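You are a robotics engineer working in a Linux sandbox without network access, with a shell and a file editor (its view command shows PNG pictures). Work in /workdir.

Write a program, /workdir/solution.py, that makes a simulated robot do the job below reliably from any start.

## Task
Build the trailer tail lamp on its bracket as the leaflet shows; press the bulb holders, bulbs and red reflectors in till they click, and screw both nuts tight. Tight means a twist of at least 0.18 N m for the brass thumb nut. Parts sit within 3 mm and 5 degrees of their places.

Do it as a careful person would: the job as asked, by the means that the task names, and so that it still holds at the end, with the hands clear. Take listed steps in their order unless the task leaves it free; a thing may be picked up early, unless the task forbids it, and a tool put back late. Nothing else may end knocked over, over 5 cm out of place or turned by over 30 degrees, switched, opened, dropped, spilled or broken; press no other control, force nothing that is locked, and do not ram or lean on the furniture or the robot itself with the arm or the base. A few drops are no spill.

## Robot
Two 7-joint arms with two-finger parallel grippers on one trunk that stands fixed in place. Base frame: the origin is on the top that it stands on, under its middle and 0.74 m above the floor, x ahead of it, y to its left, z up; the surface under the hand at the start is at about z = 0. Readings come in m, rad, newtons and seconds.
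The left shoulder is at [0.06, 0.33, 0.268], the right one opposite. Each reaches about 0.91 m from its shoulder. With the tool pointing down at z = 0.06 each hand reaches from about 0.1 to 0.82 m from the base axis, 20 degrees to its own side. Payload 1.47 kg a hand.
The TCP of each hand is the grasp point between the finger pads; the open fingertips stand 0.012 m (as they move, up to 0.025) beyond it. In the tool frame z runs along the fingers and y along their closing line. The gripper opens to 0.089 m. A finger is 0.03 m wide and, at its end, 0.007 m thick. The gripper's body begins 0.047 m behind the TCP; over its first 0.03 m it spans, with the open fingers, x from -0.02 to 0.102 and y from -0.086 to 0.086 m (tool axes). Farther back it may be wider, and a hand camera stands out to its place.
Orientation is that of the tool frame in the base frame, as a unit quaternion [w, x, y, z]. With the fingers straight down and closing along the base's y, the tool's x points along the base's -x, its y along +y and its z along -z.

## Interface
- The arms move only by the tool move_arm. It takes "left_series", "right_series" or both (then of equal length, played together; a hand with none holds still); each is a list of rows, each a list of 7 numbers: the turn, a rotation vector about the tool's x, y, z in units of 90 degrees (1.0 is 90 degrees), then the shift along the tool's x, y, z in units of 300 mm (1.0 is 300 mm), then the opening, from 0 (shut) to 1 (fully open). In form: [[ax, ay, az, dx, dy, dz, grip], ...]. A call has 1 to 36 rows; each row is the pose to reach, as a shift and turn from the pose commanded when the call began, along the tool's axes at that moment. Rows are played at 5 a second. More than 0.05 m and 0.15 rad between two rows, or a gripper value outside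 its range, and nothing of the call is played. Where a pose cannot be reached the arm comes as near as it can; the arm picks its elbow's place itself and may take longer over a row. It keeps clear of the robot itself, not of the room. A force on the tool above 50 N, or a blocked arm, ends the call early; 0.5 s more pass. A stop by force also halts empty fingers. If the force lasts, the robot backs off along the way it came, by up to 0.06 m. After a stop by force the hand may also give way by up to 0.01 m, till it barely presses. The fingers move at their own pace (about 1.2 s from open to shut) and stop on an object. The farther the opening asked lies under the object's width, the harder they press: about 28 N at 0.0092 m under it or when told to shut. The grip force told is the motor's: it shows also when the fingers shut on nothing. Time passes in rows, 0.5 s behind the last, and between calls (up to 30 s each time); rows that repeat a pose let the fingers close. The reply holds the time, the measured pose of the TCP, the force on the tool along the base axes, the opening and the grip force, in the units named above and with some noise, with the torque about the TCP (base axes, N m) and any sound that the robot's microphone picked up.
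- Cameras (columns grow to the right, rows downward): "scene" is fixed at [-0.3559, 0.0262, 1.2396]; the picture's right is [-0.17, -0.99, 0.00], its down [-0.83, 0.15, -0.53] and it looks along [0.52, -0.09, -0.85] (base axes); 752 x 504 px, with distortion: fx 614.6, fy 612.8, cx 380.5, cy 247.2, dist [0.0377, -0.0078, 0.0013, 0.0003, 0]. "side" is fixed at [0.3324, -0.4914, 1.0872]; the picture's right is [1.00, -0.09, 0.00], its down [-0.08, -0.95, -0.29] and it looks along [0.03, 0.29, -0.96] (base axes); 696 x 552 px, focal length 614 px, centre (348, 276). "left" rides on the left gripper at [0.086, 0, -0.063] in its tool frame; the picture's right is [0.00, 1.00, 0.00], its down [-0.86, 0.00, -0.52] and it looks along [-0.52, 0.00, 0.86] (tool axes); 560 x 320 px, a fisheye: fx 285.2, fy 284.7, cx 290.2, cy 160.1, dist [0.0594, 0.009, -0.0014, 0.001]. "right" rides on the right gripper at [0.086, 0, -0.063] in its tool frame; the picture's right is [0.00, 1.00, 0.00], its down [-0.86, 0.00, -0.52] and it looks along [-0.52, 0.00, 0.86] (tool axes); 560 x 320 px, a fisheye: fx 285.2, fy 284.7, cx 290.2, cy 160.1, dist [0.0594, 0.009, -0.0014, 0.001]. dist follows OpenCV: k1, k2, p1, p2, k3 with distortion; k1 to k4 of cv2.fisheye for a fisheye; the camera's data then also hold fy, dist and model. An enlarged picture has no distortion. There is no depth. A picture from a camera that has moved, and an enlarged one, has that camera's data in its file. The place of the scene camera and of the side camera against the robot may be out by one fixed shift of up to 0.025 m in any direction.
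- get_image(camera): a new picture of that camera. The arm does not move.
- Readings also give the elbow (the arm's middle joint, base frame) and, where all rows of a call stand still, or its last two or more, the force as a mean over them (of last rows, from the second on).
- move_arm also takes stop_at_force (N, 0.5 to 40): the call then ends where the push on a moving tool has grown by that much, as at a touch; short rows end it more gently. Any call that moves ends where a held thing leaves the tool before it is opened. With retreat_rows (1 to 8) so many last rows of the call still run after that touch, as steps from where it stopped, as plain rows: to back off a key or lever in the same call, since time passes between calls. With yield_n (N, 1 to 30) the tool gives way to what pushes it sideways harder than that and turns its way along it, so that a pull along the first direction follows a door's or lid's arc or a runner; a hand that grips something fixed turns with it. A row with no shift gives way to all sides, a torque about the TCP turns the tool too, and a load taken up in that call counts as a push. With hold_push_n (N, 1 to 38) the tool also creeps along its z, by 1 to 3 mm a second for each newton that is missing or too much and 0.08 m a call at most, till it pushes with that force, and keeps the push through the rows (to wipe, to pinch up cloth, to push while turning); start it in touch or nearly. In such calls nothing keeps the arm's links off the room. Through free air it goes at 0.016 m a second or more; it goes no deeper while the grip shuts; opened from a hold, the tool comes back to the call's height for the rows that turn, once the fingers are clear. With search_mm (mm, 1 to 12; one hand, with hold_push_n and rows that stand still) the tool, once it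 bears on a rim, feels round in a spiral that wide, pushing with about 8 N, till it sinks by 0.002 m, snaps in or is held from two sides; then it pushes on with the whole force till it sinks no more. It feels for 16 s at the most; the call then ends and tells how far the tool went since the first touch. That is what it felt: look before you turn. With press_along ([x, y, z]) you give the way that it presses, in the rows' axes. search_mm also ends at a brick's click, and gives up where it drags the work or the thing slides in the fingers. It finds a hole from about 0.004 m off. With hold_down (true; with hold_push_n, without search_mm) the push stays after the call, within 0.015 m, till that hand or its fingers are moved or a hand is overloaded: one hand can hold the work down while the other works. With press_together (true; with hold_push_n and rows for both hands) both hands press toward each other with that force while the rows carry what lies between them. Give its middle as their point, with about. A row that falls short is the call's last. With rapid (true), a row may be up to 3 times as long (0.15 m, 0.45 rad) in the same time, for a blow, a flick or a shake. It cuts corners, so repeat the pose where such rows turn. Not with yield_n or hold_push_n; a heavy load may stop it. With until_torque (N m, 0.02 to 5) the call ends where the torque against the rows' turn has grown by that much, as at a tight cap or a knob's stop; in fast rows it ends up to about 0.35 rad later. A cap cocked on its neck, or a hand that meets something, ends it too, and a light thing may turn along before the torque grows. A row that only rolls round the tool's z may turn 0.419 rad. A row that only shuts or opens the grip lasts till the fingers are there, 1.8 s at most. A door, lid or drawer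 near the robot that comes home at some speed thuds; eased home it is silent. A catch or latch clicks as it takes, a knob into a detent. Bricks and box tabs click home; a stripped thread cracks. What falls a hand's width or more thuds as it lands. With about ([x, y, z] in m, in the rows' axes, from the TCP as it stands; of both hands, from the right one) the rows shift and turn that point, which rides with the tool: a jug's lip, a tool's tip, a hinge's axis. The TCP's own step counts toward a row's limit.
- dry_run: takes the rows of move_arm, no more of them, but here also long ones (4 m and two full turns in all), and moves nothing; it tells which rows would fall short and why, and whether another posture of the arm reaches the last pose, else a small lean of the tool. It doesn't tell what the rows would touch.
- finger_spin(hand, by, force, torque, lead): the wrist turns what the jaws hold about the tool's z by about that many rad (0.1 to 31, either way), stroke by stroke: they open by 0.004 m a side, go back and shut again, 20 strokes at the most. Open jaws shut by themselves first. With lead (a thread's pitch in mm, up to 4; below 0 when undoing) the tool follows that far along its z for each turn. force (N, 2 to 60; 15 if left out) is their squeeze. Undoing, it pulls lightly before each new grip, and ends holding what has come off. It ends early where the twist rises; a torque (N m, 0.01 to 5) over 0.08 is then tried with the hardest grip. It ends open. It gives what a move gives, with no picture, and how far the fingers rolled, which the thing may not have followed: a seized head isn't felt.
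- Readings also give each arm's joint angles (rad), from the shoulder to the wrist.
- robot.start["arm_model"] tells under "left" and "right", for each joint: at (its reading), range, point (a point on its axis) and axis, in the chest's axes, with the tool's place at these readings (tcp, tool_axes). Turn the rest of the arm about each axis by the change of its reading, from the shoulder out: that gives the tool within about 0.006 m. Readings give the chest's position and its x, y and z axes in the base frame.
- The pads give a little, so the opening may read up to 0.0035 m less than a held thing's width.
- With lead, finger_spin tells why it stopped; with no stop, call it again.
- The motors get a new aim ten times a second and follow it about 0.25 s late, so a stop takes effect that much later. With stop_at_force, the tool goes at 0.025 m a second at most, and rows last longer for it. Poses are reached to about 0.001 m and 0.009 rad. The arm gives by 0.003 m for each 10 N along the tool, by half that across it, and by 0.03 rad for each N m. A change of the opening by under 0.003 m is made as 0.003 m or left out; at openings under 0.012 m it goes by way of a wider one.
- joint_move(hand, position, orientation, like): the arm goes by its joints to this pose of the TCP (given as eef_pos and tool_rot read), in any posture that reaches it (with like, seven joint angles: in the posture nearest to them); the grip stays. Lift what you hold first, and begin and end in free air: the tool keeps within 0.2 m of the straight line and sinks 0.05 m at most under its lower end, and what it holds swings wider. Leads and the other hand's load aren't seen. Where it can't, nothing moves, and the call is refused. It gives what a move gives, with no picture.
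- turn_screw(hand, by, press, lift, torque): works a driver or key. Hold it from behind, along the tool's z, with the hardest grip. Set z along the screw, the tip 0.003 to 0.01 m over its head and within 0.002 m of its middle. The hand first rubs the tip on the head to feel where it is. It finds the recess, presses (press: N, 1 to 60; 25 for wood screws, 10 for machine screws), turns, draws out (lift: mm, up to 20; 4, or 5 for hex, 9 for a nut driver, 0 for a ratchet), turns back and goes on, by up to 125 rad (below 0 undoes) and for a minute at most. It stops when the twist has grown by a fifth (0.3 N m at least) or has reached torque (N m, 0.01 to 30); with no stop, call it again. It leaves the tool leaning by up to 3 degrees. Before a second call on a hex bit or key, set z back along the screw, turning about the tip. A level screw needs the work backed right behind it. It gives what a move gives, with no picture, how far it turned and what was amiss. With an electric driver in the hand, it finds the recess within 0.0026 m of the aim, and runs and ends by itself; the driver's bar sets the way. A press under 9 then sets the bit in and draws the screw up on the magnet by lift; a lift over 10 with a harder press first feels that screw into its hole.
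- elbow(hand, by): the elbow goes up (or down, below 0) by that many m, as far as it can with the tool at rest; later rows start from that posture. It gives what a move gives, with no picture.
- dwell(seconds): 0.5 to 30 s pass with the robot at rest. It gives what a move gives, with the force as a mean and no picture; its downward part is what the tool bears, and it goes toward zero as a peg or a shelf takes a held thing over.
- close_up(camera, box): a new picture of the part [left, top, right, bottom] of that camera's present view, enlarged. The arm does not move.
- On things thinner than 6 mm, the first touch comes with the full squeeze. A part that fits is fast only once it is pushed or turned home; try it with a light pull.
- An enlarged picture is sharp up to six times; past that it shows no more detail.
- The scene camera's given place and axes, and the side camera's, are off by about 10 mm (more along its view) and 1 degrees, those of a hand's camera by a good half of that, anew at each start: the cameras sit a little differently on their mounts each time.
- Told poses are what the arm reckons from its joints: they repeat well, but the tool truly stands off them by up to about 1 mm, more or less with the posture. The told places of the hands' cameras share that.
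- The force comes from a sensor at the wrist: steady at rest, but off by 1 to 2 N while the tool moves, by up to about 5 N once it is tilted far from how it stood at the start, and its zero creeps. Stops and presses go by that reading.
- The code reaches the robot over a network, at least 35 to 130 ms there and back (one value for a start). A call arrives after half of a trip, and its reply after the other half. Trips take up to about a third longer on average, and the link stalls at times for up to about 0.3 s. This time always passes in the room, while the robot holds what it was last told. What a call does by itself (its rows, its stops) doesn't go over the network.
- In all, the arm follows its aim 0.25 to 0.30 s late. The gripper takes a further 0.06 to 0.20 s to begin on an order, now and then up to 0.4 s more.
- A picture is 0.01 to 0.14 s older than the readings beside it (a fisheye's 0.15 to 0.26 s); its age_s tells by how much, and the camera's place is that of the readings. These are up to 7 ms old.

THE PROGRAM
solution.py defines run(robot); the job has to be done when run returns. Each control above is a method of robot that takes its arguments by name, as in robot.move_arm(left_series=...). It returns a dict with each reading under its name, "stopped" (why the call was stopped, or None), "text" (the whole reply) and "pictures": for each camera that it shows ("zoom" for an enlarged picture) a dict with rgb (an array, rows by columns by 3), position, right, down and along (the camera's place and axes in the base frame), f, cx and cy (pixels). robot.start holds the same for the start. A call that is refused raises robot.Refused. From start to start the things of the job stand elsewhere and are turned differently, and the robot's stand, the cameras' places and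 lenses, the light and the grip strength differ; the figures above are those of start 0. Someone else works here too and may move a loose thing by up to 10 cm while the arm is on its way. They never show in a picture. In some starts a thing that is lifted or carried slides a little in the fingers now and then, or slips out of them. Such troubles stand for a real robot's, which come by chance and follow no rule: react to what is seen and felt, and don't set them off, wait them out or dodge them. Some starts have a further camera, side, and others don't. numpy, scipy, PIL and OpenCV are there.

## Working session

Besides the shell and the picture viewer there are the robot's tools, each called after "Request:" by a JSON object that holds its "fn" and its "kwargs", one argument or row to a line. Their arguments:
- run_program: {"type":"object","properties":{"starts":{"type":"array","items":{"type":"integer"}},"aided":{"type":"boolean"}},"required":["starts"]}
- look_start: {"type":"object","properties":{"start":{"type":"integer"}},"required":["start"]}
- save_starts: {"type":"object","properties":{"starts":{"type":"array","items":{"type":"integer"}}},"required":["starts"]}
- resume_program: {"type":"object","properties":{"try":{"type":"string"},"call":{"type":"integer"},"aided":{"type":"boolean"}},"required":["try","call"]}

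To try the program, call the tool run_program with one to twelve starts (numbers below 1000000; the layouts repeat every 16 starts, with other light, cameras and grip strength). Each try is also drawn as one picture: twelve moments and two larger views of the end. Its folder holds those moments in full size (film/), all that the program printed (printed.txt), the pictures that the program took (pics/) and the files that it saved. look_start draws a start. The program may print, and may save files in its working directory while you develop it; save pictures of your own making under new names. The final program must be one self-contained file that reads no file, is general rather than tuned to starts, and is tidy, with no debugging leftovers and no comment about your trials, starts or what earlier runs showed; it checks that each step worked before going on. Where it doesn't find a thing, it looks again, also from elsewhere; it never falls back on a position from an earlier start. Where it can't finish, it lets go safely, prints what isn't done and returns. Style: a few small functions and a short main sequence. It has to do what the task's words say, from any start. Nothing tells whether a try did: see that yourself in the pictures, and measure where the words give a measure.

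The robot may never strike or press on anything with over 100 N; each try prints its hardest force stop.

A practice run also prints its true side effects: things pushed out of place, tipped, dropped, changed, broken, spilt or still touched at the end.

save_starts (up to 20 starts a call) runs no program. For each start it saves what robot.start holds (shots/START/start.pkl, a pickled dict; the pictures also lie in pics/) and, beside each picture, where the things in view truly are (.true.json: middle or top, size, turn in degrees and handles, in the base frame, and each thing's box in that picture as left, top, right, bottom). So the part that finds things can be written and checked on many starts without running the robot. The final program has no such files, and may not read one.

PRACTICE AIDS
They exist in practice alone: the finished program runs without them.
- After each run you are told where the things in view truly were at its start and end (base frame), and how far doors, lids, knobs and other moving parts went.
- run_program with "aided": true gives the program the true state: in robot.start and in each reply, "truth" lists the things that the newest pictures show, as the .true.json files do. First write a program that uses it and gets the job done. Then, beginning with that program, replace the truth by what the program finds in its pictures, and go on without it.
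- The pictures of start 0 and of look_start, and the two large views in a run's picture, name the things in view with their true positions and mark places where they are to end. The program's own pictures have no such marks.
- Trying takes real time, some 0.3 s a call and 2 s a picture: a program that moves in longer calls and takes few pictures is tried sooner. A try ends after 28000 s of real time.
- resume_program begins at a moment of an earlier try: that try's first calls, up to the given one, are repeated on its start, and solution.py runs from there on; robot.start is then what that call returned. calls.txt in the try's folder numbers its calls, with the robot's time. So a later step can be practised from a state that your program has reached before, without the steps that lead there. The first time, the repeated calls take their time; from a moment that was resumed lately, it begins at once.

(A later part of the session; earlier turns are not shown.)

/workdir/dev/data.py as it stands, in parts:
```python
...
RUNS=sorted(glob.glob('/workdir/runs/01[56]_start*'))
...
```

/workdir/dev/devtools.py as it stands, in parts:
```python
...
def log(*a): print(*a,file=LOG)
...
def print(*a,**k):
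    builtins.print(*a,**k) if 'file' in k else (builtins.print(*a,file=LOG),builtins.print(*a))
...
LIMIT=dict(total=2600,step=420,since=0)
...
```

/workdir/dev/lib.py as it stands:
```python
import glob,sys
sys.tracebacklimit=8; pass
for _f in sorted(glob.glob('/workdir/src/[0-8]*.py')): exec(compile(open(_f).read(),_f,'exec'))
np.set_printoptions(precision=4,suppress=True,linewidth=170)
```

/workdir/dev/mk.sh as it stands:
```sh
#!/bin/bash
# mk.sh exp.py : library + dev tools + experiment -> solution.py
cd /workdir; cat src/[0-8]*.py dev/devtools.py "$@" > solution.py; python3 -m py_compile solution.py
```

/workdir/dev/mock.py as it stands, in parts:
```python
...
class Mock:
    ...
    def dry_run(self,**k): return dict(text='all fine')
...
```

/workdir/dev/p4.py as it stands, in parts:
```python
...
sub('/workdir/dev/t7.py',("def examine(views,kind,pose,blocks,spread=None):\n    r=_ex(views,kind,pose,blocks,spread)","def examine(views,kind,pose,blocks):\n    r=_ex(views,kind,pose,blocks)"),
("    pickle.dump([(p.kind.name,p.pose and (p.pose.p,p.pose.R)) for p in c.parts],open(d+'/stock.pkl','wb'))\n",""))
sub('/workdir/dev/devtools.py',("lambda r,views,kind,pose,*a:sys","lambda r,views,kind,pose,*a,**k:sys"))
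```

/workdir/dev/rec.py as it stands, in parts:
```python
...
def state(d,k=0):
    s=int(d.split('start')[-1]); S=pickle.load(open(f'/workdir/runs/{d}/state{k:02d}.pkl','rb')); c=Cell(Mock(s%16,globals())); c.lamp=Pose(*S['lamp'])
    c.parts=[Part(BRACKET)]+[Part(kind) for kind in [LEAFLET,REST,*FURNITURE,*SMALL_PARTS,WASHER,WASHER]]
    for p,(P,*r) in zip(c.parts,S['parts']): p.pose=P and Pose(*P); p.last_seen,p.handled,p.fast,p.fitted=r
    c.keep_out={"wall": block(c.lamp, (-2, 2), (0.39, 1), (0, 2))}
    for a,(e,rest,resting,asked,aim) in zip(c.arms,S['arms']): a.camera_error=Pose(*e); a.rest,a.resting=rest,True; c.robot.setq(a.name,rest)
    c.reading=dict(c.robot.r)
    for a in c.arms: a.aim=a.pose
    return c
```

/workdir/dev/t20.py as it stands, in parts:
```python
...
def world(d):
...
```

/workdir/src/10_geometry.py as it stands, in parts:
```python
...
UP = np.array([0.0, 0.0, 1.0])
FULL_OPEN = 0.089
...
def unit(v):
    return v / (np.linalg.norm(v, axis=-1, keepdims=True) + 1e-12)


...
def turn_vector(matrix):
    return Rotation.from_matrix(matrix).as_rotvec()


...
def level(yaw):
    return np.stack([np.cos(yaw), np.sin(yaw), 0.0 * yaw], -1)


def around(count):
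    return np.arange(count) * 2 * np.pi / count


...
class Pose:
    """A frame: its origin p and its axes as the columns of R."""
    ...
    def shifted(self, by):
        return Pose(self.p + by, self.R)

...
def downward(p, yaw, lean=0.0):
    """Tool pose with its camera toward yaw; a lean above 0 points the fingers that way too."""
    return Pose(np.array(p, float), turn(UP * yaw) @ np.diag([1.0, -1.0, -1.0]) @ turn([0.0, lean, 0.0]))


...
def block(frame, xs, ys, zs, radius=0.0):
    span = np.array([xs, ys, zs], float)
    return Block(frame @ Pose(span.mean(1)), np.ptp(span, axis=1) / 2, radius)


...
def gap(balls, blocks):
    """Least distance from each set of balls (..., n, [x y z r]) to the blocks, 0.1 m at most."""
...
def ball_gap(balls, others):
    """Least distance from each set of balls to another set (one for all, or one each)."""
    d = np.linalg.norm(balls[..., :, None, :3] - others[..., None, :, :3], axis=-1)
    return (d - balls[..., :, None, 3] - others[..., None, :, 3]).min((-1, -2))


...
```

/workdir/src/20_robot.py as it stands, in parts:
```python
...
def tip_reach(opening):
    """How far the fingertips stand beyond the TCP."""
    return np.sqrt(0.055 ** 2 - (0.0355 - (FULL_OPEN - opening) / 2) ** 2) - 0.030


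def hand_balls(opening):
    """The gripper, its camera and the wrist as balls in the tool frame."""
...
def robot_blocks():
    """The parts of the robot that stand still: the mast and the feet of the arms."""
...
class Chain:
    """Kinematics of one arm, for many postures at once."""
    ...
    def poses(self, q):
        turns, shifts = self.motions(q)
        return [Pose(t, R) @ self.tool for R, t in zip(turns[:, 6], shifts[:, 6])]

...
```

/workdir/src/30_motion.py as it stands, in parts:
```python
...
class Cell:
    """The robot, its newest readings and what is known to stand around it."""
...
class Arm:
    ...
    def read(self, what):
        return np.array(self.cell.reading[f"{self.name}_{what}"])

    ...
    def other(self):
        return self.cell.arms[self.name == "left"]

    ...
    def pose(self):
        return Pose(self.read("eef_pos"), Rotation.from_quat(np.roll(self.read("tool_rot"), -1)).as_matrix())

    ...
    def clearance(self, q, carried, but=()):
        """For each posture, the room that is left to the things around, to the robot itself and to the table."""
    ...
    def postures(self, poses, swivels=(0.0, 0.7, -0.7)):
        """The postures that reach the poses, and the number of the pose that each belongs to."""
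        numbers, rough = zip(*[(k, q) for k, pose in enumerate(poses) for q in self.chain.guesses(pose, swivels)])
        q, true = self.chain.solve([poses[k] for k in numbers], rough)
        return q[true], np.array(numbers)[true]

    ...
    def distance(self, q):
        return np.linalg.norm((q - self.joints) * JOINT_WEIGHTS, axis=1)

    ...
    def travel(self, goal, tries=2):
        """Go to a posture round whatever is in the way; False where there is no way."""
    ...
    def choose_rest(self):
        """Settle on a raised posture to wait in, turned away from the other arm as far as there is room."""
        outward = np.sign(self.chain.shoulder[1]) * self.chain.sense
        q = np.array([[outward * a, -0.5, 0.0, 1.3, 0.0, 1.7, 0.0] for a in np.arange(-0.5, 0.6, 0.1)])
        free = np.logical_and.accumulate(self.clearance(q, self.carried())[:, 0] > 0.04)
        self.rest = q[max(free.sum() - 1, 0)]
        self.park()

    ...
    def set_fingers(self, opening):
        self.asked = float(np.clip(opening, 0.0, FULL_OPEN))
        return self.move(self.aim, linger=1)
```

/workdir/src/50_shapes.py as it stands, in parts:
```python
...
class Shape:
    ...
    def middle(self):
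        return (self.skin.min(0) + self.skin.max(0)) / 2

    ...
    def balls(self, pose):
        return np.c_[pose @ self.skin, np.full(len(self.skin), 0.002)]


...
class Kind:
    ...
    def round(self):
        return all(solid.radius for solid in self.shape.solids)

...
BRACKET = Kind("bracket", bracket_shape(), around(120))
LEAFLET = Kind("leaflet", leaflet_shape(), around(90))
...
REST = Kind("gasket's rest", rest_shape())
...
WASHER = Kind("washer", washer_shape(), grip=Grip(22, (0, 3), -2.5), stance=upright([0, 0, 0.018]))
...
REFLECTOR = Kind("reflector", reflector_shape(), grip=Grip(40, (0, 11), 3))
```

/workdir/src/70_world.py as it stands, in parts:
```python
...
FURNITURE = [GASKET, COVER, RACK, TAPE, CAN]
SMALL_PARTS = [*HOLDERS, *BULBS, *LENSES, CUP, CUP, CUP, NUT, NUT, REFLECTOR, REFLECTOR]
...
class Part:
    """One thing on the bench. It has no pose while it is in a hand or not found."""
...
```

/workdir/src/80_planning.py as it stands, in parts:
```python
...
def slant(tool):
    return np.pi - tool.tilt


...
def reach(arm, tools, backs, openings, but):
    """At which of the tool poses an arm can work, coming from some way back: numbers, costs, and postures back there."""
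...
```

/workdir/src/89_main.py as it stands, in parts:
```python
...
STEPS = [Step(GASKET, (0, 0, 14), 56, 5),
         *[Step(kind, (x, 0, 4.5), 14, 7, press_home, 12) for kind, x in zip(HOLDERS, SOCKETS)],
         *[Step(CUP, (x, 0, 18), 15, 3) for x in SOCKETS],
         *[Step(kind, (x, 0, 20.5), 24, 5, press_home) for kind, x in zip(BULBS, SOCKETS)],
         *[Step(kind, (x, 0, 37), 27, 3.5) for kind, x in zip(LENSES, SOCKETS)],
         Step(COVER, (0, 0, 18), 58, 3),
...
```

View /tmp/b.png

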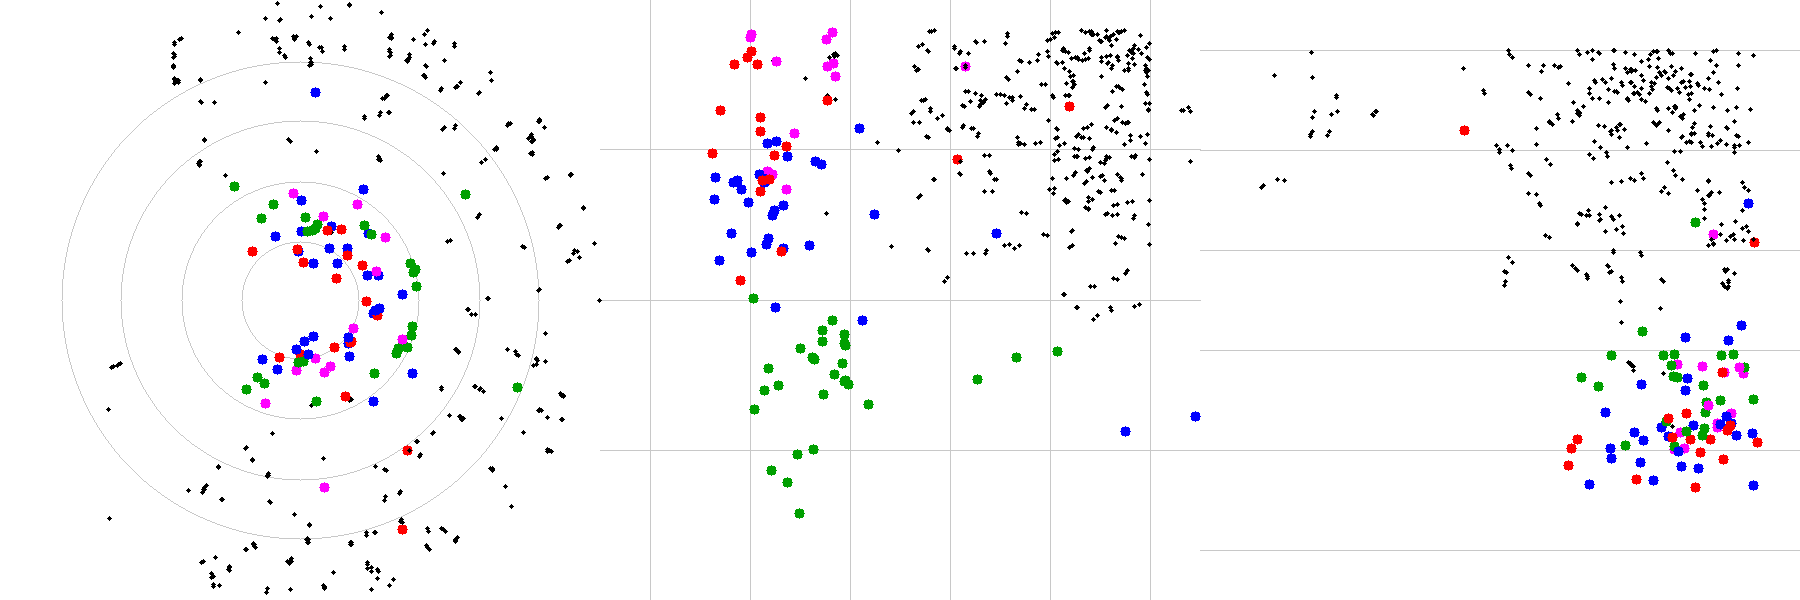

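```bash
cd /workdir/dev && export OMP_NUM_THREADS=1 OPENBLAS_NUM_THREADS=1 && cat e12.py; cat > t34.py <<'EOF'
exec(open('data.py').read())
S=pickle.load(open('bound.pkl','rb')); chest=np.array([0,0,.2678]); own=robot_blocks()[4:]
R=[]
for n,m,q,w,b in S:
    if not b or q[3]>3.05: continue
    ch=Chain(m[n],chest); P=ch.poses(q[None])[0]
    B=ch.balls(q[None],hand_balls(w))[0]
    D=np.array([x.distance(B[2:,:3])-B[2:,3] for x in own]).min(0); k=D.argmin()+2
    if k<23 or D.min()>.05: continue
    g=[gap(ch.balls(q[None],hand_balls(o))[:,23:],own)[0] for o in(0,w,.089)]
    col=min(own[1::3],key=lambda c:c.distance(P.p)); d=(col.pose.p-P.p)*[1,1,0]; loc=d@P.R
    print(f'b{k} w{w*1000:.0f} shut {g[0]*1000:.0f} true {g[1]*1000:.0f} open {g[2]*1000:.0f} r{np.linalg.norm(d)*1000:.0f} z{P.p[2]*1000:.0f} s{slant(P):.1f} dir in tool {unit(loc).round(2)} q4 {q[3]:.2f}')
EOF
timeout 100 python3 t34.py | sort
```

```text
def jm(a,q,like=True):
    P=a.chain.poses(q[None])[0]
    try: r=a.cell.call('joint_move',hand=a.name,position=P.p.tolist(),orientation=np.roll(Rotation.from_matrix(P.R).as_quat(),1).tolist(),**({'like':q.tolist()} if like else {}))
    except a.cell.robot.Refused: return False
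    a.heed(r,P); a.resting=False; return True
def run(robot):
    LIMIT.update(total=9000,step=9000)
    d={8:'020_start56',2:'020_start50',5:'020_start53'}[int(which_start(robot,['_start8','_start2','_start5']).split('start')[-1])]
    c=load_state(robot,d,0,True); rng=np.random.default_rng(int(d[-2:])); t0=c.reading['clock']
    if d.endswith('56'):
        a=c.arms[0]; goal=np.array([0.504,-0.561,-0.354,2.082,1.306,0.422,0.825]); goal=2*goal-a.rest
        for n in (1,2,3,4,8,16):
            a.park(); q0=a.joints; out=[]
            for k in range(1,n+1):
                q=q0+(goal-q0)*k/n; ok=jm(a,q); out.append(f'{np.abs(a.joints-q).max():.2f}' if ok else 'X')
            log('FLIP',n,out,a.joints)
        a.park()
    while c.reading['clock']<t0+1000:
        a=c.arms[int(c.reading['clock']-t0>500)]; u=rng.random(); centre=(a.chain.shoulder if u<.7 else np.zeros(3) if u<.88 else a.other.chain.shoulder)*[1,1,0]
        way=level(rng.uniform(-np.pi,np.pi)); z=rng.uniform(.035,.11); yaw=rng.uniform(-np.pi,np.pi); lean=rng.choice([0,0,.2,.4,.6,.9])*rng.choice([-1,1]); opening=rng.choice([.014,.042,.069])
        line=[downward(centre+way*r+UP*z,yaw,lean) for r in np.linspace(.21,.08,14)]; hb=hand_balls(opening); B=np.array([np.c_[t@hb[:,:3],hb[:,3]] for t in line])
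        if gap(B,c.blocks()).min()<.012 or (B[...,2]-B[...,3]).min()<.005 or way[0]*.2+centre[0]<-.05: continue
        k,cost,q=reach(a,line[:1],[UP*.05],(opening,),[])
        if not len(k): continue
        try:
            a.set_fingers(opening)
            if not a.travel(q[rng.integers(len(k))],1): continue
            a.move(line[0]); a.move(line[-1],.012); a.aim=a.pose; a.move(line[0]); a.aim=a.pose; a.move(line[0].shifted(UP*.05))
        except Trouble as e: log('TROUBLE',e)
        a.shunned=a.shunned[:1]
b23 w14 shut 43 true 40 open 40 r115 z83 s0.6 dir in tool [-0.76 -0.4   0.52] q4 1.71
b23 w14 shut 45 true 39 open 21 r113 z77 s0.9 dir in tool [-0.42 -0.74  0.53] q4 2.82
b23 w42 shut 43 true 30 open 25 r112 z59 s0.6 dir in tool [-0.64 -0.63  0.44] q4 3.01
b23 w69 shut 20 true 23 open 29 r93 z76 s0.6 dir in tool [-0.8  -0.24  0.55] q4 3.00
b23 w69 shut 38 true 24 open 23 r113 z49 s0.6 dir in tool [-0.6  -0.69  0.41] q4 3.01
b23 w69 shut 48 true 35 open 36 r118 z74 s0.6 dir in tool [-0.7  -0.53  0.48] q4 2.95
b23 w69 shut 52 true 39 open 40 r122 z79 s0.6 dir in tool [-0.7  -0.53  0.48] q4 2.95
b23 w69 shut 60 true 39 open 36 r129 z94 s0.6 dir in tool [-0.57 -0.73  0.39] q4 2.93
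b24 w14 shut 27 true 27 open 46 r99 z50 s0.6 dir in tool [-0.83 -0.01  0.56] q4 3.01
b27 w14 shut 27 true 21 open 8 r96 z68 s0.9 dir in tool [ 0.45 -0.68  0.57] q4 2.85
b27 w69 shut 54 true 35 open 34 r124 z87 s0.9 dir in tool [ 0.45 -0.68  0.57] q4 2.76
b30 w42 shut 39 true 33 open 17 r117 z79 s0.9 dir in tool [ 0.26 -0.91  0.33] q4 0.63
b38 w68 shut 40 true 34 open 32 r139 z60 s0.9 dir in tool [-0.15 -0.97  0.18] q4 2.88
b39 w14 shut 16 true 14 open 5 r111 z74 s0.2 dir in tool [ 0.39 -0.92  0.08] q4 2.91
b39 w14 shut 21 true 17 open 2 r121 z100 s0.2 dir in tool [ 0.27 -0.96  0.05] q4 2.88
b39 w14 shut 21 true 20 open 11 r115 z107 s0.9 dir in tool [-0.08 -0.99  0.1 ] q4 2.96
b39 w14 shut 26 true 22 open -3 r132 z102 s0.2 dir in tool [ 0.02 -1.   -0.01] q4 2.89
b39 w42 shut 39 true 25 open 12 r148 z66 s0.9 dir in tool [-0.13 -0.98 -0.16] q4 3.04
b39 w68 shut 51 true 25 open 17 r160 z80 s0.6 dir in tool [-0.47 -0.82 -0.32] q4 2.99
b39 w68 shut 53 true 27 open 19 r163 z68 s0.6 dir in tool [ 0.36 -0.9  -0.25] q4 1.99
b39 w69 shut 40 true 18 open 12 r146 z81 s0.4 dir in tool [ 0.05 -1.   -0.02] q4 2.82
b39 w69 shut 48 true 23 open 16 r157 z97 s0.4 dir in tool [-0.24 -0.97 -0.1 ] q4 2.87
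b39 w69 shut 50 true 20 open 12 r164 z78 s0.9 dir in tool [-0.32 -0.85 -0.41] q4 2.82
b39 w69 shut 62 true 42 open 37 r163 z35 s0.2 dir in tool [ 0.54 -0.84 -0.11] q4 2.97
b40 w14 shut 37 true 33 open 26 r109 z55 s0.9 dir in tool [-0.51  0.57  0.64] q4 2.80
b40 w42 shut 40 true 37 open 45 r112 z85 s0.6 dir in tool [-0.79  0.26  0.55] q4 2.94
b40 w42 shut 45 true 39 open 42 r115 z100 s0.4 dir in tool [-0.86  0.37  0.36] q4 3.04
b40 w42 shut 50 true 38 open 37 r120 z89 s0.6 dir in tool [-0.69  0.55  0.47] q4 1.63
b40 w69 shut 36 true 24 open 26 r106 z83 s0.6 dir in tool [-0.7   0.52  0.48] q4 2.97
b44 w69 shut 36 true 20 open 20 r122 z35 s0.6 dir in tool [0.46 0.84 0.31] q4 3.04
b45 w42 shut 25 true 26 open 7 r109 z69 s0.9 dir in tool [-0.19  0.95  0.23] q4 2.93
b45 w69 shut 27 true 21 open 13 r116 z95 s0.9 dir in tool [-0.13  0.98  0.17] q4 2.95
b56 w14 shut 30 true 24 open -3 r138 z90 s0.4 dir in tool [-0.28  0.95 -0.12] q4 2.92
b56 w14 shut 36 true 32 open 16 r141 z93 s0.9 dir in tool [-0.06  1.   -0.07] q4 2.97
b56 w42 shut 29 true 23 open 18 r119 z90 s0.0 dir in tool [ 0.63  0.78 -0.  ] q4 2.94
b56 w42 shut 32 true 17 open -0 r139 z93 s0.4 dir in tool [-0.36  0.92 -0.15] q4 2.96
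b56 w42 shut 35 true 24 open 14 r138 z79 s0.6 dir in tool [0.01 1.   0.01] q4 1.85
b56 w68 shut 40 true 16 open 9 r147 z67 s0.4 dir in tool [ 0.43  0.88 -0.19] q4 3.00
b56 w69 shut 40 true 13 open 5 r153 z104 s0.9 dir in tool [-0.25  0.92 -0.31] q4 2.78
b56 w69 shut 44 true 27 open 23 r144 z89 s0.2 dir in tool [-0.29  0.96  0.06] q4 2.81
b56 w69 shut 45 true 33 open 31 r136 z86 s0.0 dir in tool [-0.62  0.79  0.  ] q4 2.88
```

```bash
cd /workdir && grep -rh "dry" runs/*/log.txt runs/*/printed.txt 2>/dev/null | cut -c1-420 | awk '!s[substr($0,12,60)]++' | head -12; echo; grep -h "out of reach" runs/020_start53/log.txt | head -5 | cut -c1-500; cd dev; python3 - <<'EOF'
exec(open('data.py').read())
for d in RUNS:
    L=Pose(*pickle.load(open(d+'/cal.pkl','rb'))['lamp']); s=int(d.split('start')[-1])%16
    r=lambda p:min(np.hypot(p[0]-.06,p[1]-y) for y in(-.33,.33))
    print(s,L.p[:2].round(3),round(np.degrees(L.yaw)),'pegs',[round(r(L@[x,-.066,0]),3) for x in(-.12,.12)],'studs',[round(r(L@[x,0,0]),3) for x in(-.12,.12)],'sockets',[round(r(L@[x,0,0]),3) for x in(-.062,0,.062)], 'mast',[round(np.hypot(*(L@[x,-.066,0])[:2]),3) for x in(-.12,.12)])
EOF
```

```text
dry 0 0 0.043 right hand would fall short: row 15, 16, 17, 18, 19, 20, 21, 22, 23, 24, 25, 26, 27, 28, 29, 30 (row 15: the arm would meet the robot's body; short by 0.006 m and 0.0 rad; no clear posture reaches the last pose from here)
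dry 0 -0.2 0.043 right hand would fall short: row 18, 19, 20, 21, 22, 23, 24, 25, 26, 27, 28, 29, 30 (row 18: the arm would meet the robot's body; short by 0.005 m and 0.017 rad; no clear posture reaches the last pose from here)
dry 0 0 0.09 right hand would fall short: row 20, 21, 22, 23, 24, 25, 26, 27, 28, 29, 30 (row 20: the arm would meet the robot's body; short by 0.004 m and 0.0 rad; no clear posture reaches the last pose from here)
dry 0 -0.4 0.043 right hand would fall short: row 25, 26, 27, 28, 29, 30 (row 25: the arm would meet the robot's body; short by 0.005 m and 0.017 rad; no clear posture reaches the last pose from here)
dry 0.8 0 0.043 right hand would fall short: row 15, 16, 17, 18, 19, 20, 21, 22, 23, 24, 25, 26, 27, 28, 29, 30 (row 15: the arm would meet the robot's body; short by 0.006 m and 0.052 rad; no clear posture reaches the last pose from here)

  [615] 1042s move_ l {'stop_at_force': 5} p[0.1665,-0.3977,0.0805] F[-0.4,-0.3,0.2] w0.0605 left hand out of reach,approached as far as the arm can: row 2 (row 2: the arm would meet the robot's body; short by 0.007 m and 0.0 rad)
  [616] 1042s move_ l  p[0.1667,-0.3977,0.0803] F[-0.3,-0.4,0.3] w0.0605 left hand out of reach,approached as far as the arm can: row 1 (row 1: the arm would meet the robot's body; short by 0.022 m and 0.0 rad)
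  [617] 1043s move_ l  p[0.1667,-0.3977,0.0803] F[-0.3,-0.3,0.0] w0.0605 left hand out of reach,approached as far as the arm can: row 1 (row 1: the arm would meet the robot's body; short by 0.029 m and 0.0 rad)
  [626] 1058s move_ l {'stop_at_force': 5} p[0.1677,-0.3965,0.0812] F[-0.4,-0.3,0.1] w0.0608 left hand out of reach,approached as far as the arm can: row 1 (row 1: the arm would meet the robot's body; short by 0.004 m and 0.0 rad)
  [627] 1059s move_ l  p[0.1678,-0.3965,0.0813] F[-0.2,-0.4,0.1] w0.0608 left hand out of reach,approached as far as the arm can: row 1 (row 1: the arm would meet the robot's body; short by 0.023 m and 0.0 rad)
0 [ 0.404 -0.162] -45 pegs [np.float64(0.296), np.float64(0.384)] studs [np.float64(0.362), np.float64(0.437)] sockets [np.float64(0.367), np.float64(0.383), np.float64(0.407)] mast [np.float64(0.299), np.float64(0.531)]
1 [ 0.221 -0.249] -90 pegs [np.float64(0.222), np.float64(0.102)] studs [np.float64(0.257), np.float64(0.165)] sockets [np.float64(0.215), np.float64(0.18), np.float64(0.162)] mast [np.float64(0.202), np.float64(0.4)]
2 [0.404 0.163] -135 pegs [np.float64(0.384), np.float64(0.295)] studs [np.float64(0.436), np.float64(0.361)] sockets [np.float64(0.407), np.float64(0.382), np.float64(0.367)] mast [np.float64(0.531), np.float64(0.299)]
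3 [0.403 0.163] -135 pegs [np.float64(0.383), np.float64(0.295)] studs [np.float64(0.436), np.float64(0.361)] sockets [np.float64(0.406), np.float64(0.382), np.float64(0.366)] mast [np.float64(0.531), np.float64(0.299)]
4 [0.369 0.2  ] -90 pegs [np.float64(0.243), np.float64(0.349)] studs [np.float64(0.309), np.float64(0.398)] sockets [np.float64(0.317), np.float64(0.335), np.float64(0.364)] mast [np.float64(0.441), np.float64(0.313)]
5 [ 0.37  -0.051] -90 pegs [np.float64(0.357), np.float64(0.291)] studs [np.float64(0.405), np.float64(0.348)] sockets [np.float64(0.445), np.float64(0.417), np.float64(0.378)] mast [np.float64(0.312), np.float64(0.348)]
6 [ 0.22 -0.25] -90 pegs [np.float64(0.221), np.float64(0.102)] studs [np.float64(0.256), np.float64(0.165)] sockets [np.float64(0.214), np.float64(0.179), np.float64(0.161)] mast [np.float64(0.201), np.float64(0.401)]
7 [0.404 0.163] -135 pegs [np.float64(0.383), np.float64(0.295)] studs [np.float64(0.436), np.float64(0.361)] sockets [np.float64(0.406), np.float64(0.382), np.float64(0.367)] mast [np.float64(0.531), np.float64(0.299)]
9 [ 0.319 -0.05 ] -90 pegs [np.float64(0.324), np.float64(0.251)] studs [np.float64(0.367), np.float64(0.305)] sockets [np.float64(0.41), np.float64(0.382), np.float64(0.339)] mast [np.float64(0.262), np.float64(0.305)]
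11 [ 0.321 -0.049] -90 pegs [np.float64(0.324), np.float64(0.253)] studs [np.float64(0.367), np.float64(0.307)] sockets [np.float64(0.41), np.float64(0.383), np.float64(0.341)] mast [np.float64(0.264), np.float64(0.306)]
12 [0.404 0.162] -135 pegs [np.float64(0.384), np.float64(0.296)] studs [np.float64(0.437), np.float64(0.362)] sockets [np.float64(0.407), np.float64(0.383), np.float64(0.367)] mast [np.float64(0.531), np.float64(0.3)]
13 [0.37 0.2 ] -90 pegs [np.float64(0.245), np.float64(0.349)] studs [np.float64(0.311), np.float64(0.398)] sockets [np.float64(0.318), np.float64(0.336), np.float64(0.365)] mast [np.float64(0.442), np.float64(0.315)]
14 [ 0.371 -0.051] -90 pegs [np.float64(0.358), np.float64(0.292)] studs [np.float64(0.406), np.float64(0.349)] sockets [np.float64(0.445), np.float64(0.417), np.float64(0.379)] mast [np.float64(0.312), np.float64(0.349)]
15 [0.403 0.163] -135 pegs [np.float64(0.383), np.float64(0.295)] studs [np.float64(0.436), np.float64(0.361)] sockets [np.float64(0.406), np.float64(0.382), np.float64(0.366)] mast [np.float64(0.53), np.float64(0.299)]
```

```bash
cd /workdir/dev && export OMP_NUM_THREADS=1 OPENBLAS_NUM_THREADS=1 && cat > t35.py <<'EOF'
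exec(open('t20.py').read().split('def job')[0])
d=[r for r in RUNS if r.endswith('38')][0]; c=world(d)
for st in STEPS[:-2]:
    p=[p for p in c.parts if p.kind is st.kind and not p.fitted][0]; p.pose,p.fitted=st.seat(c.lamp),True
seat=STEPS[-1].seat(c.lamp); print(seat.p,[ (str(p),p.middle.round(3)) for p in c.parts if np.linalg.norm(p.middle-seat.p)<.25 and not p.fitted])
others=[p for p in c.parts if p.kind is REFLECTOR]
hb=hand_balls(.047); out=[]
for lean in np.arange(-1.1,1.11,.1):
  for off in ([0,-.006,-.012,.006,.012] if abs(lean)<.15 else [0]):
    tools=[]
    for yaw in around(48):
        t=downward([0,0,0],yaw,lean); e=-.013*np.sign(lean) if abs(lean)>.15 else off
        low=min((t@[x,0,tip_reach(.04)])[2] for x in(-.015,.015)); ref=t@[e,0,tip_reach(.04)]
        tools.append(t.shifted(seat.p+[-ref[0],-ref[1],.003-low]))
    for a in c.arms:
        q,k=a.postures(tools,(0,.35,-.35,.7,-.7,1.1,-1.1))
        if not len(q): continue
        room=a.clearance(q,hb,others); B=a.chain.balls(q,hb); col=gap(B[:,2:],c.own[4:7]); mast=gap(B[:,2:],c.own[:4])
        big=B[0,:,3]>.02; O=a.other.chain.balls(a.other.rest[None],hand_balls(.089))[0]; oth=ball_gap(B[:,big],O[O[:,3]>.02]); slf=ball_gap(B[:,9:][:,big[9:]],B[:,:4])
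        for i in range(len(q)):
            if room[i,0]>0 and room[i,2]>0 and col[i]>.012 and oth[i]>.025 and slf[i]>0:
                t=tools[k[i]]; out.append((col[i],f'{a.name} lean{lean:.1f} off{off*1000:.0f} yaw{np.degrees(around(48)[k[i]]):.0f} things{room[i,0]*1000:.0f} col{col[i]*1000:.0f} mast{mast[i]*1000:.0f} other{oth[i]*1000:.0f} self{slf[i]*1000:.0f} r{np.hypot(t.p[0]-.06,t.p[1]+.33)*1000:.0f} q{q[i].round(2)}',a.name,round(lean,1)))
seen={}
for s,t,n,l in sorted(out,reverse=True):
    seen[n,l]=seen.get((n,l),0)+1
    if seen[n,l]<=3: print(t)
EOF
timeout 500 python3 t35.py
```

```text
[ 0.1537 -0.37    0.004 ] [('bracket', array([ 0.197, -0.25 ,  0.035]))]
right lean-0.1 off-12 yaw0 things4 col17 mast100 other395 self0 r115 q[-1.65 -0.36  1.1   2.94 -2.6  -0.52  2.05]
right lean-0.1 off-12 yaw352 things0 col16 mast100 other404 self1 r116 q[-1.68 -0.33  1.1   2.93 -2.62 -0.52  2.19]
right lean-0.1 off-12 yaw352 things0 col16 mast100 other496 self1 r116 q[ 1.04 -0.34 -1.1   2.94  2.56 -0.54 -2.5 ]
```

```bash
cd /workdir/dev && export OMP_NUM_THREADS=1 OPENBLAS_NUM_THREADS=1 && sed -i 's/if room\[i,0\]>0 and room\[i,2\]>0 and col\[i\]>.012 and oth\[i\]>.025 and slf\[i\]>0:/if room[i,0]>-.004 and room[i,2]>-.001 and col[i]>.0 and oth[i]>.0 and slf[i]>-.02:/; s/<=3: print/<=2: print/' t35.py && timeout 500 python3 t35.py | sort -k1,1 -s | cut -c1-170
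```

```text
[ 0.1537 -0.37    0.004 ] [('bracket', array([ 0.197, -0.25 ,  0.035]))]
left lean-0.1 off-12 yaw15 things-2 col19 mast100 other9 self306 r113 q[ 0.96  1.35  1.1   0.87 -1.    1.33  1.97]
left lean-0.1 off-12 yaw15 things-2 col19 mast100 other1 self306 r113 q[ 1.07  1.2   0.7   0.91 -0.59  1.19  1.87]
left lean-0.6 off0 yaw7 things-1 col13 mast92 other61 self308 r104 q[ 1.34  1.35 -0.35  0.54  0.93  1.49  1.18]
left lean-0.6 off0 yaw7 things-1 col13 mast85 other54 self308 r104 q[ 1.41  1.4  -0.7   0.52  1.27  1.58  1.15]
left lean0.6 off0 yaw195 things-1 col12 mast100 other64 self305 r104 q[ 0.94  1.25  0.7   0.92 -0.07  1.12 -1.63]
left lean0.6 off0 yaw195 things-1 col12 mast85 other54 self307 r104 q[ 1.41  1.18 -0.35  0.87  0.97  1.32 -1.97]
left lean0.1 off6 yaw210 things-3 col11 mast100 other4 self304 r107 q[ 0.93  1.33  1.1   0.96 -1.01  1.28 -0.87]
left lean-0.4 off0 yaw0 things-1 col10 mast82 other35 self306 r99 q[1.24 1.39 0.35 0.42 0.04 1.44 1.32]
left lean-0.4 off0 yaw0 things-1 col10 mast82 other40 self306 r99 q[ 1.19  1.44  0.7   0.4  -0.31  1.46  1.39]
left lean0.5 off0 yaw202 things3 col9 mast7 other11 self302 r102 q[ 1.77  1.33 -1.1   1.02  1.58  1.49 -1.95]
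left lean0.5 off0 yaw202 things3 col9 mast74 other29 self301 r102 q[ 1.49  1.08 -0.35  1.05  0.9   1.15 -1.86]
left lean-0.3 off0 yaw0 things2 col7 mast100 other20 self309 r97 q[ 1.12  1.31  0.7   0.67 -0.39  1.33  1.47]
left lean-0.3 off0 yaw0 things2 col7 mast80 other5 self309 r97 q[1.35 1.23 0.   0.67 0.3  1.31 1.26]
left lean0.4 off0 yaw210 things3 col6 mast100 other24 self296 r100 q[ 1.13  1.02  0.35  1.18  0.12  0.87 -1.39]
left lean0.4 off0 yaw210 things3 col6 mast64 other3 self298 r100 q[ 1.54  1.03 -0.35  1.13  0.81  1.03 -1.69]
left lean-0.2 off0 yaw0 things1 col5 mast100 other6 self308 r95 q[ 1.03  1.39  1.1   0.74 -0.89  1.38  1.65]
left lean-0.2 off0 yaw352 things3 col5 mast100 other4 self309 r94 q[ 1.08  1.42  1.1   0.64 -0.89  1.44  1.49]
left lean0.3 off0 yaw218 things4 col4 mast100 other19 self296 r99 q[ 0.96  1.11  0.7   1.17 -0.43  0.9  -0.95]
left lean0.3 off0 yaw218 things4 col4 mast100 other5 self295 r99 q[ 1.16  1.01  0.35  1.19 -0.03  0.85 -1.14]
left lean0.1 off6 yaw202 things-0 col4 mast100 other4 self305 r108 q[ 0.95  1.34  1.1   0.92 -1.01  1.3  -1.01]
left lean0.2 off0 yaw202 things4 col1 mast100 other0 self304 r96 q[ 1.05  1.18  0.7   0.97 -0.5   1.1  -1.17]
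left lean0.2 off0 yaw202 things4 col1 mast100 other9 self305 r96 q[ 0.93  1.34  1.1   0.94 -0.92  1.24 -1.04]
right lean-0.5 off0 yaw338 things-0 col21 mast100 other483 self14 r102 q[ 0.43 -0.7  -1.1   3.05 -0.66  1.16  0.5 ]
right lean-0.5 off0 yaw338 things-0 col21 mast100 other287 self14 r102 q[-1.23 -0.7   1.1   3.05  0.66  1.16 -0.5 ]
right lean-0.6 off0 yaw345 things-3 col20 mast100 other449 self56 r105 q[-0.33 -0.27  0.    3.   -0.04  1.01 -0.03]
right lean-0.6 off0 yaw345 things-3 col20 mast100 other486 self35 r105 q[ 0.6  -0.49 -1.1   2.97 -0.51  1.12  0.34]
right lean-0.1 off-12 yaw15 things-2 col19 mast100 other368 self-4 r113 q[-1.64 -0.46  1.1   2.97 -2.49 -0.56  1.69]
right lean-0.1 off-12 yaw15 things-2 col19 mast100 other501 self-4 r113 q[ 1.21 -0.43 -1.1   2.99  2.4  -0.6  -2.56]
right lean0.0 off-12 yaw22 things-2 col14 mast100 other429 self-6 r111 q[-0.81 -0.25  0.35  2.99 -2.92 -0.4   2.07]
right lean0.0 off-12 yaw22 things-2 col14 mast100 other480 self-6 r111 q[ 0.16 -0.25 -0.35  2.99  2.92 -0.4   2.78]
right lean1.0 off0 yaw98 things-4 col13 mast100 other480 self74 r109 q[ 0.11  0.42 -1.1   2.74  0.61  1.37  2.92]
right lean1.0 off0 yaw98 things-4 col13 mast100 other490 self66 r109 q[-2.33  0.4   1.1   2.78 -0.06  1.15 -2.73]
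right lean0.6 off0 yaw195 things-1 col12 mast100 other422 self33 r104 q[-0.34 -0.34  0.35  3.04 -0.07  0.99  2.89]
right lean0.6 off0 yaw195 things-1 col12 mast100 other323 self19 r104 q[-0.91 -0.55  1.1   3.03  0.37  1.04  2.55]
right lean1.1 off0 yaw90 things-1 col11 mast100 other485 self73 r109 q[-2.58  0.75  1.1   2.72 -0.33  1.25 -2.45]
right lean1.1 off0 yaw90 things-1 col11 mast100 other480 self80 r109 q[ 0.04  0.7  -1.1   2.66  0.76  1.58  2.74]
right lean0.1 off6 yaw210 things-3 col11 mast100 other320 self-14 r107 q[-1.7  -0.69  1.1   3.06 -2.26 -0.68 -2.01]
right lean0.1 off6 yaw210 things-3 col11 mast100 other485 self-14 r107 q[ 1.32 -0.59 -1.1   3.07  2.23 -0.7   0.6 ]
right lean0.5 off0 yaw202 things3 col9 mast100 other490 self4 r102 q[ 0.8  -0.81 -1.1   3.08 -0.89  1.32 -2.89]
right lean-0.8 off0 yaw262 things-1 col9 mast100 other449 self45 r104 q[-0.88 -0.16 -0.35  3.    0.34  1.05  0.21]
right lean0.8 off0 yaw82 things-1 col9 mast100 other459 self25 r104 q[-0.24 -0.3  -1.1   3.01  0.09  1.   -2.74]
right lean-0.8 off0 yaw262 things-1 col9 mast100 other442 self40 r104 q[-1.86 -0.18  0.7   2.99  0.52  1.11  0.06]
right lean0.8 off0 yaw82 things-1 col9 mast100 other509 self56 r104 q[-1.65  0.58  0.35  2.56 -2.99 -0.79  0.27]
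right lean0.5 off0 yaw210 things-0 col8 mast100 other491 self-0 r102 q[ 0.84 -0.86 -1.1   3.1  -0.94  1.36 -2.93]
right lean0.9 off0 yaw75 things-0 col8 mast100 other505 self58 r104 q[-1.78  0.68  0.35  2.52 -2.99 -0.83  0.27]
right lean-0.7 off0 yaw255 things-2 col7 mast100 other393 self11 r103 q[-2.14 -0.58  1.1   3.06  0.88  1.32 -0.11]
right lean-0.7 off0 yaw255 things-2 col7 mast100 other397 self12 r103 q[-1.82 -0.41  0.7   3.09  0.69  1.15  0.05]
right lean0.7 off0 yaw75 things-2 col7 mast100 other506 self55 r103 q[-1.73  0.45  0.35  2.67 -2.92 -0.7   0.24]
right lean0.9 off0 yaw68 things1 col6 mast100 other501 self56 r103 q[-1.9   0.67  0.35  2.55 -2.97 -0.8   0.26]
right lean0.4 off0 yaw210 things3 col6 mast100 other455 self47 r100 q[ 0.46  0.15 -0.35  2.78  2.95 -0.6  -0.24]
right lean0.4 off0 yaw218 things0 col6 mast100 other434 self35 r101 q[ 0.86  0.17 -0.7   2.8   2.98 -0.57 -0.36]
right lean0.3 off0 yaw218 things4 col4 mast100 other457 self7 r99 q[ 1.22  0.03 -1.1   2.87  2.89 -0.53 -0.3 ]
right lean0.3 off0 yaw218 things4 col4 mast100 other462 self23 r99 q[ 0.48  0.01 -0.35  2.88  2.86 -0.53 -0.26]
right lean-0.3 off0 yaw22 things-4 col4 mast100 other469 self33 r98 q[ 0.34  0.04 -0.35  2.84  2.95 -0.55  2.92]
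right lean-0.3 off0 yaw22 things-4 col4 mast100 other464 self24 r98 q[ 0.68  0.05 -0.7   2.84  2.97 -0.55  2.88]
right lean-0.2 off0 yaw338 things4 col4 mast100 other489 self4 r94 q[ 0.78 -0.11 -1.1   2.88  2.98 -0.51 -2.91]
right lean-0.2 off0 yaw338 things4 col4 mast100 other456 self4 r94 q[-1.58 -0.11  1.1   2.88 -2.99 -0.51  2.9 ]
right lean0.2 off0 yaw202 things4 col1 mast100 other499 self-6 r96 q[ 1.17 -0.24 -1.1   2.96  2.61 -0.56  0.19]
right lean0.2 off0 yaw202 things4 col1 mast100 other475 self12 r96 q[ 0.29 -0.08 -0.35  2.92  2.9  -0.5  -0.23]
```

```bash
cd /workdir && cat > dev/e13.py <<'EOF'
import re
def world(robot,d):
    d='/workdir/runs/'+d; c=Cell(robot); c.n=0; c.lamp=Pose(*pickle.load(open(d+'/cal.pkl','rb'))['lamp'])
    c.parts=[Part(BRACKET,c.lamp)]+[Part(k) for k in [LEAFLET,REST,*FURNITURE,*SMALL_PARTS,WASHER,WASHER]]
    for p,(n,P) in zip(c.parts,pickle.load(open(d+'/stock.pkl','rb'))): p.pose=P and Pose(*P)
    c.keep_out={"wall": block(c.lamp, (-2, 2), (0.39, 1), (0, 2))}
    for a in c.arms: a.choose_rest()
    return c
def dry(a,poses,opening):
    rows=[[*(turn_vector(a.aim.R.T@g.R)/(np.pi/2)),*((g.p-a.aim.p)@a.aim.R/.3),opening/FULL_OPEN] for g in poses]
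    try: return a.cell.robot.dry_run(**{a.name+'_series':np.array(rows).tolist()})['text']
    except a.cell.robot.Refused as e: return 'REFUSED '+str(e)
def run(robot):
    LIMIT.update(total=90000,step=90000)
    c=world(robot,'016_start38'); rng=np.random.default_rng(1); F=open('dry.pkl','wb'); foot=np.array([.06,-.33,0]); t0=time.time()
    for k in range(36):
        a=c.arms[k>=18]
        while 1:
            bearing=rng.uniform(-.3,1.2) if k<18 else rng.uniform(-1.3,.6); yaw=rng.uniform(-np.pi,np.pi); lean=rng.choice([0,.3,.6,.9,1.1])*rng.choice([-1,1])
            t=downward(foot+level(bearing)*.2+UP*.14,yaw,lean)
            if lean and t.R[:,2]@level(bearing)>-.3*np.sin(abs(lean)): continue
            n,cost,q=reach(a,[t.shifted(-UP*.02)],[UP*.02],(.049,),[])
            if len(n) and cost.min()<2.5: break
        opening=rng.choice([.016,.049]); a.set_fingers(opening)
        try:
            if not a.travel(q[np.argmin(cost)],2): continue
        except Trouble as e: log(e); continue
        for j in range(14):
            z=rng.choice([.025,.035,.05,.08,.11]); y=yaw+rng.uniform(-.35,.35); l=lean+rng.uniform(-.15,.15); b=bearing+rng.uniform(-.2,.2); o=opening if j<11 else .089
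            line=[downward(foot+level(b)*r+UP*z,y,l) for r in [.2,*np.linspace(.16,.075,35)]]
            txt=dry(a,line,o); pickle.dump(dict(arm=a.name,q=a.joints,opening=opening,asked=o,line=[(p.p,p.R) for p in line],text=txt),F); F.flush()
            if j==0: log(k,a.name,round(time.time()-t0),re.sub(r'(, \d+){3,}','..',txt))
        a.shunned=a.shunned[:1]
EOF
dev/mk.sh dev/e13.py
```

```text
(no output)
```

Request:
{"fn": "run_program", "kwargs": {
  "starts": [38]
}}

```text
start 38: the program ran to its end; ended at 312 s after 599 calls; force stops 0; side effects: none; picture: runs/022_start38/film.png
truly, at the start (base frame, m): blue lamp gasket middle [0.238, -0.023, 0.014], turned 1.0 degrees; black lamp cover middle [0.117, -0.449, 0.017], turned 2.0 degrees; chrome reflector cup middle [0.299, -0.198, 0.013], turned -103.0 degrees; orange lamp lens middle [0.31, -0.399, 0.019], turned 67.0 degrees; chrome reflector cup middle [0.067, -0.667, 0.013], turned 67.0 degrees; red lamp lens middle [-0.013, -0.228, 0.019], turned -156.0 degrees; chrome reflector cup middle [0.302, -0.649, 0.013], turned 15.0 degrees; white lamp lens middle [0.082, -0.576, 0.019], turned -90.0 degrees; nylon washer middle [0.111, 0.105, 0.02], turned -94.0 degrees; nylon washer middle [0.108, 0.056, 0.02], turned -94.0 degrees; orange bulb holder middle [0.233, 0.082, 0.014], turned 115.0 degrees; orange lamp bulb middle [0.098, -0.109, 0.01], turned 113.0 degrees; red bulb holder middle [0.4, 0.142, 0.014], turned 7.0 degrees; red lamp bulb middle [-0.015, -0.131, 0.009], turned 157.0 degrees; white bulb holder middle [0.054, -0.111, 0.014], turned -13.0 degrees; white lamp bulb middle [0.16, -0.267, 0.013], turned 27.0 degrees
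truly, at the end (base frame, m): blue lamp gasket middle [0.238, -0.023, 0.014], turned 1.0 degrees; black lamp cover middle [0.117, -0.449, 0.017], turned 2.0 degrees; chrome reflector cup middle [0.299, -0.198, 0.013], turned -103.0 degrees; orange lamp lens middle [0.31, -0.399, 0.019], turned 67.0 degrees; chrome reflector cup middle [0.067, -0.667, 0.013], turned 67.0 degrees; red lamp lens middle [-0.013, -0.228, 0.019], turned -156.0 degrees; chrome reflector cup middle [0.302, -0.649, 0.013], turned 15.0 degrees; white lamp lens middle [0.082, -0.576, 0.019], turned -90.0 degrees; nylon washer middle [0.111, 0.105, 0.02], turned -94.0 degrees; nylon washer middle [0.108, 0.056, 0.02], turned -94.0 degrees; orange bulb holder middle [0.233, 0.082, 0.014], turned 115.0 degrees; orange lamp bulb middle [0.098, -0.109, 0.01], turned 113.0 degrees; red bulb holder middle [0.4, 0.142, 0.014], turned 7.0 degrees; red lamp bulb middle [-0.015, -0.131, 0.009], turned 157.0 degrees; white bulb holder middle [0.054, -0.111, 0.014], turned -13.0 degrees; white lamp bulb middle [0.16, -0.267, 0.013], turned 27.0 degrees
```

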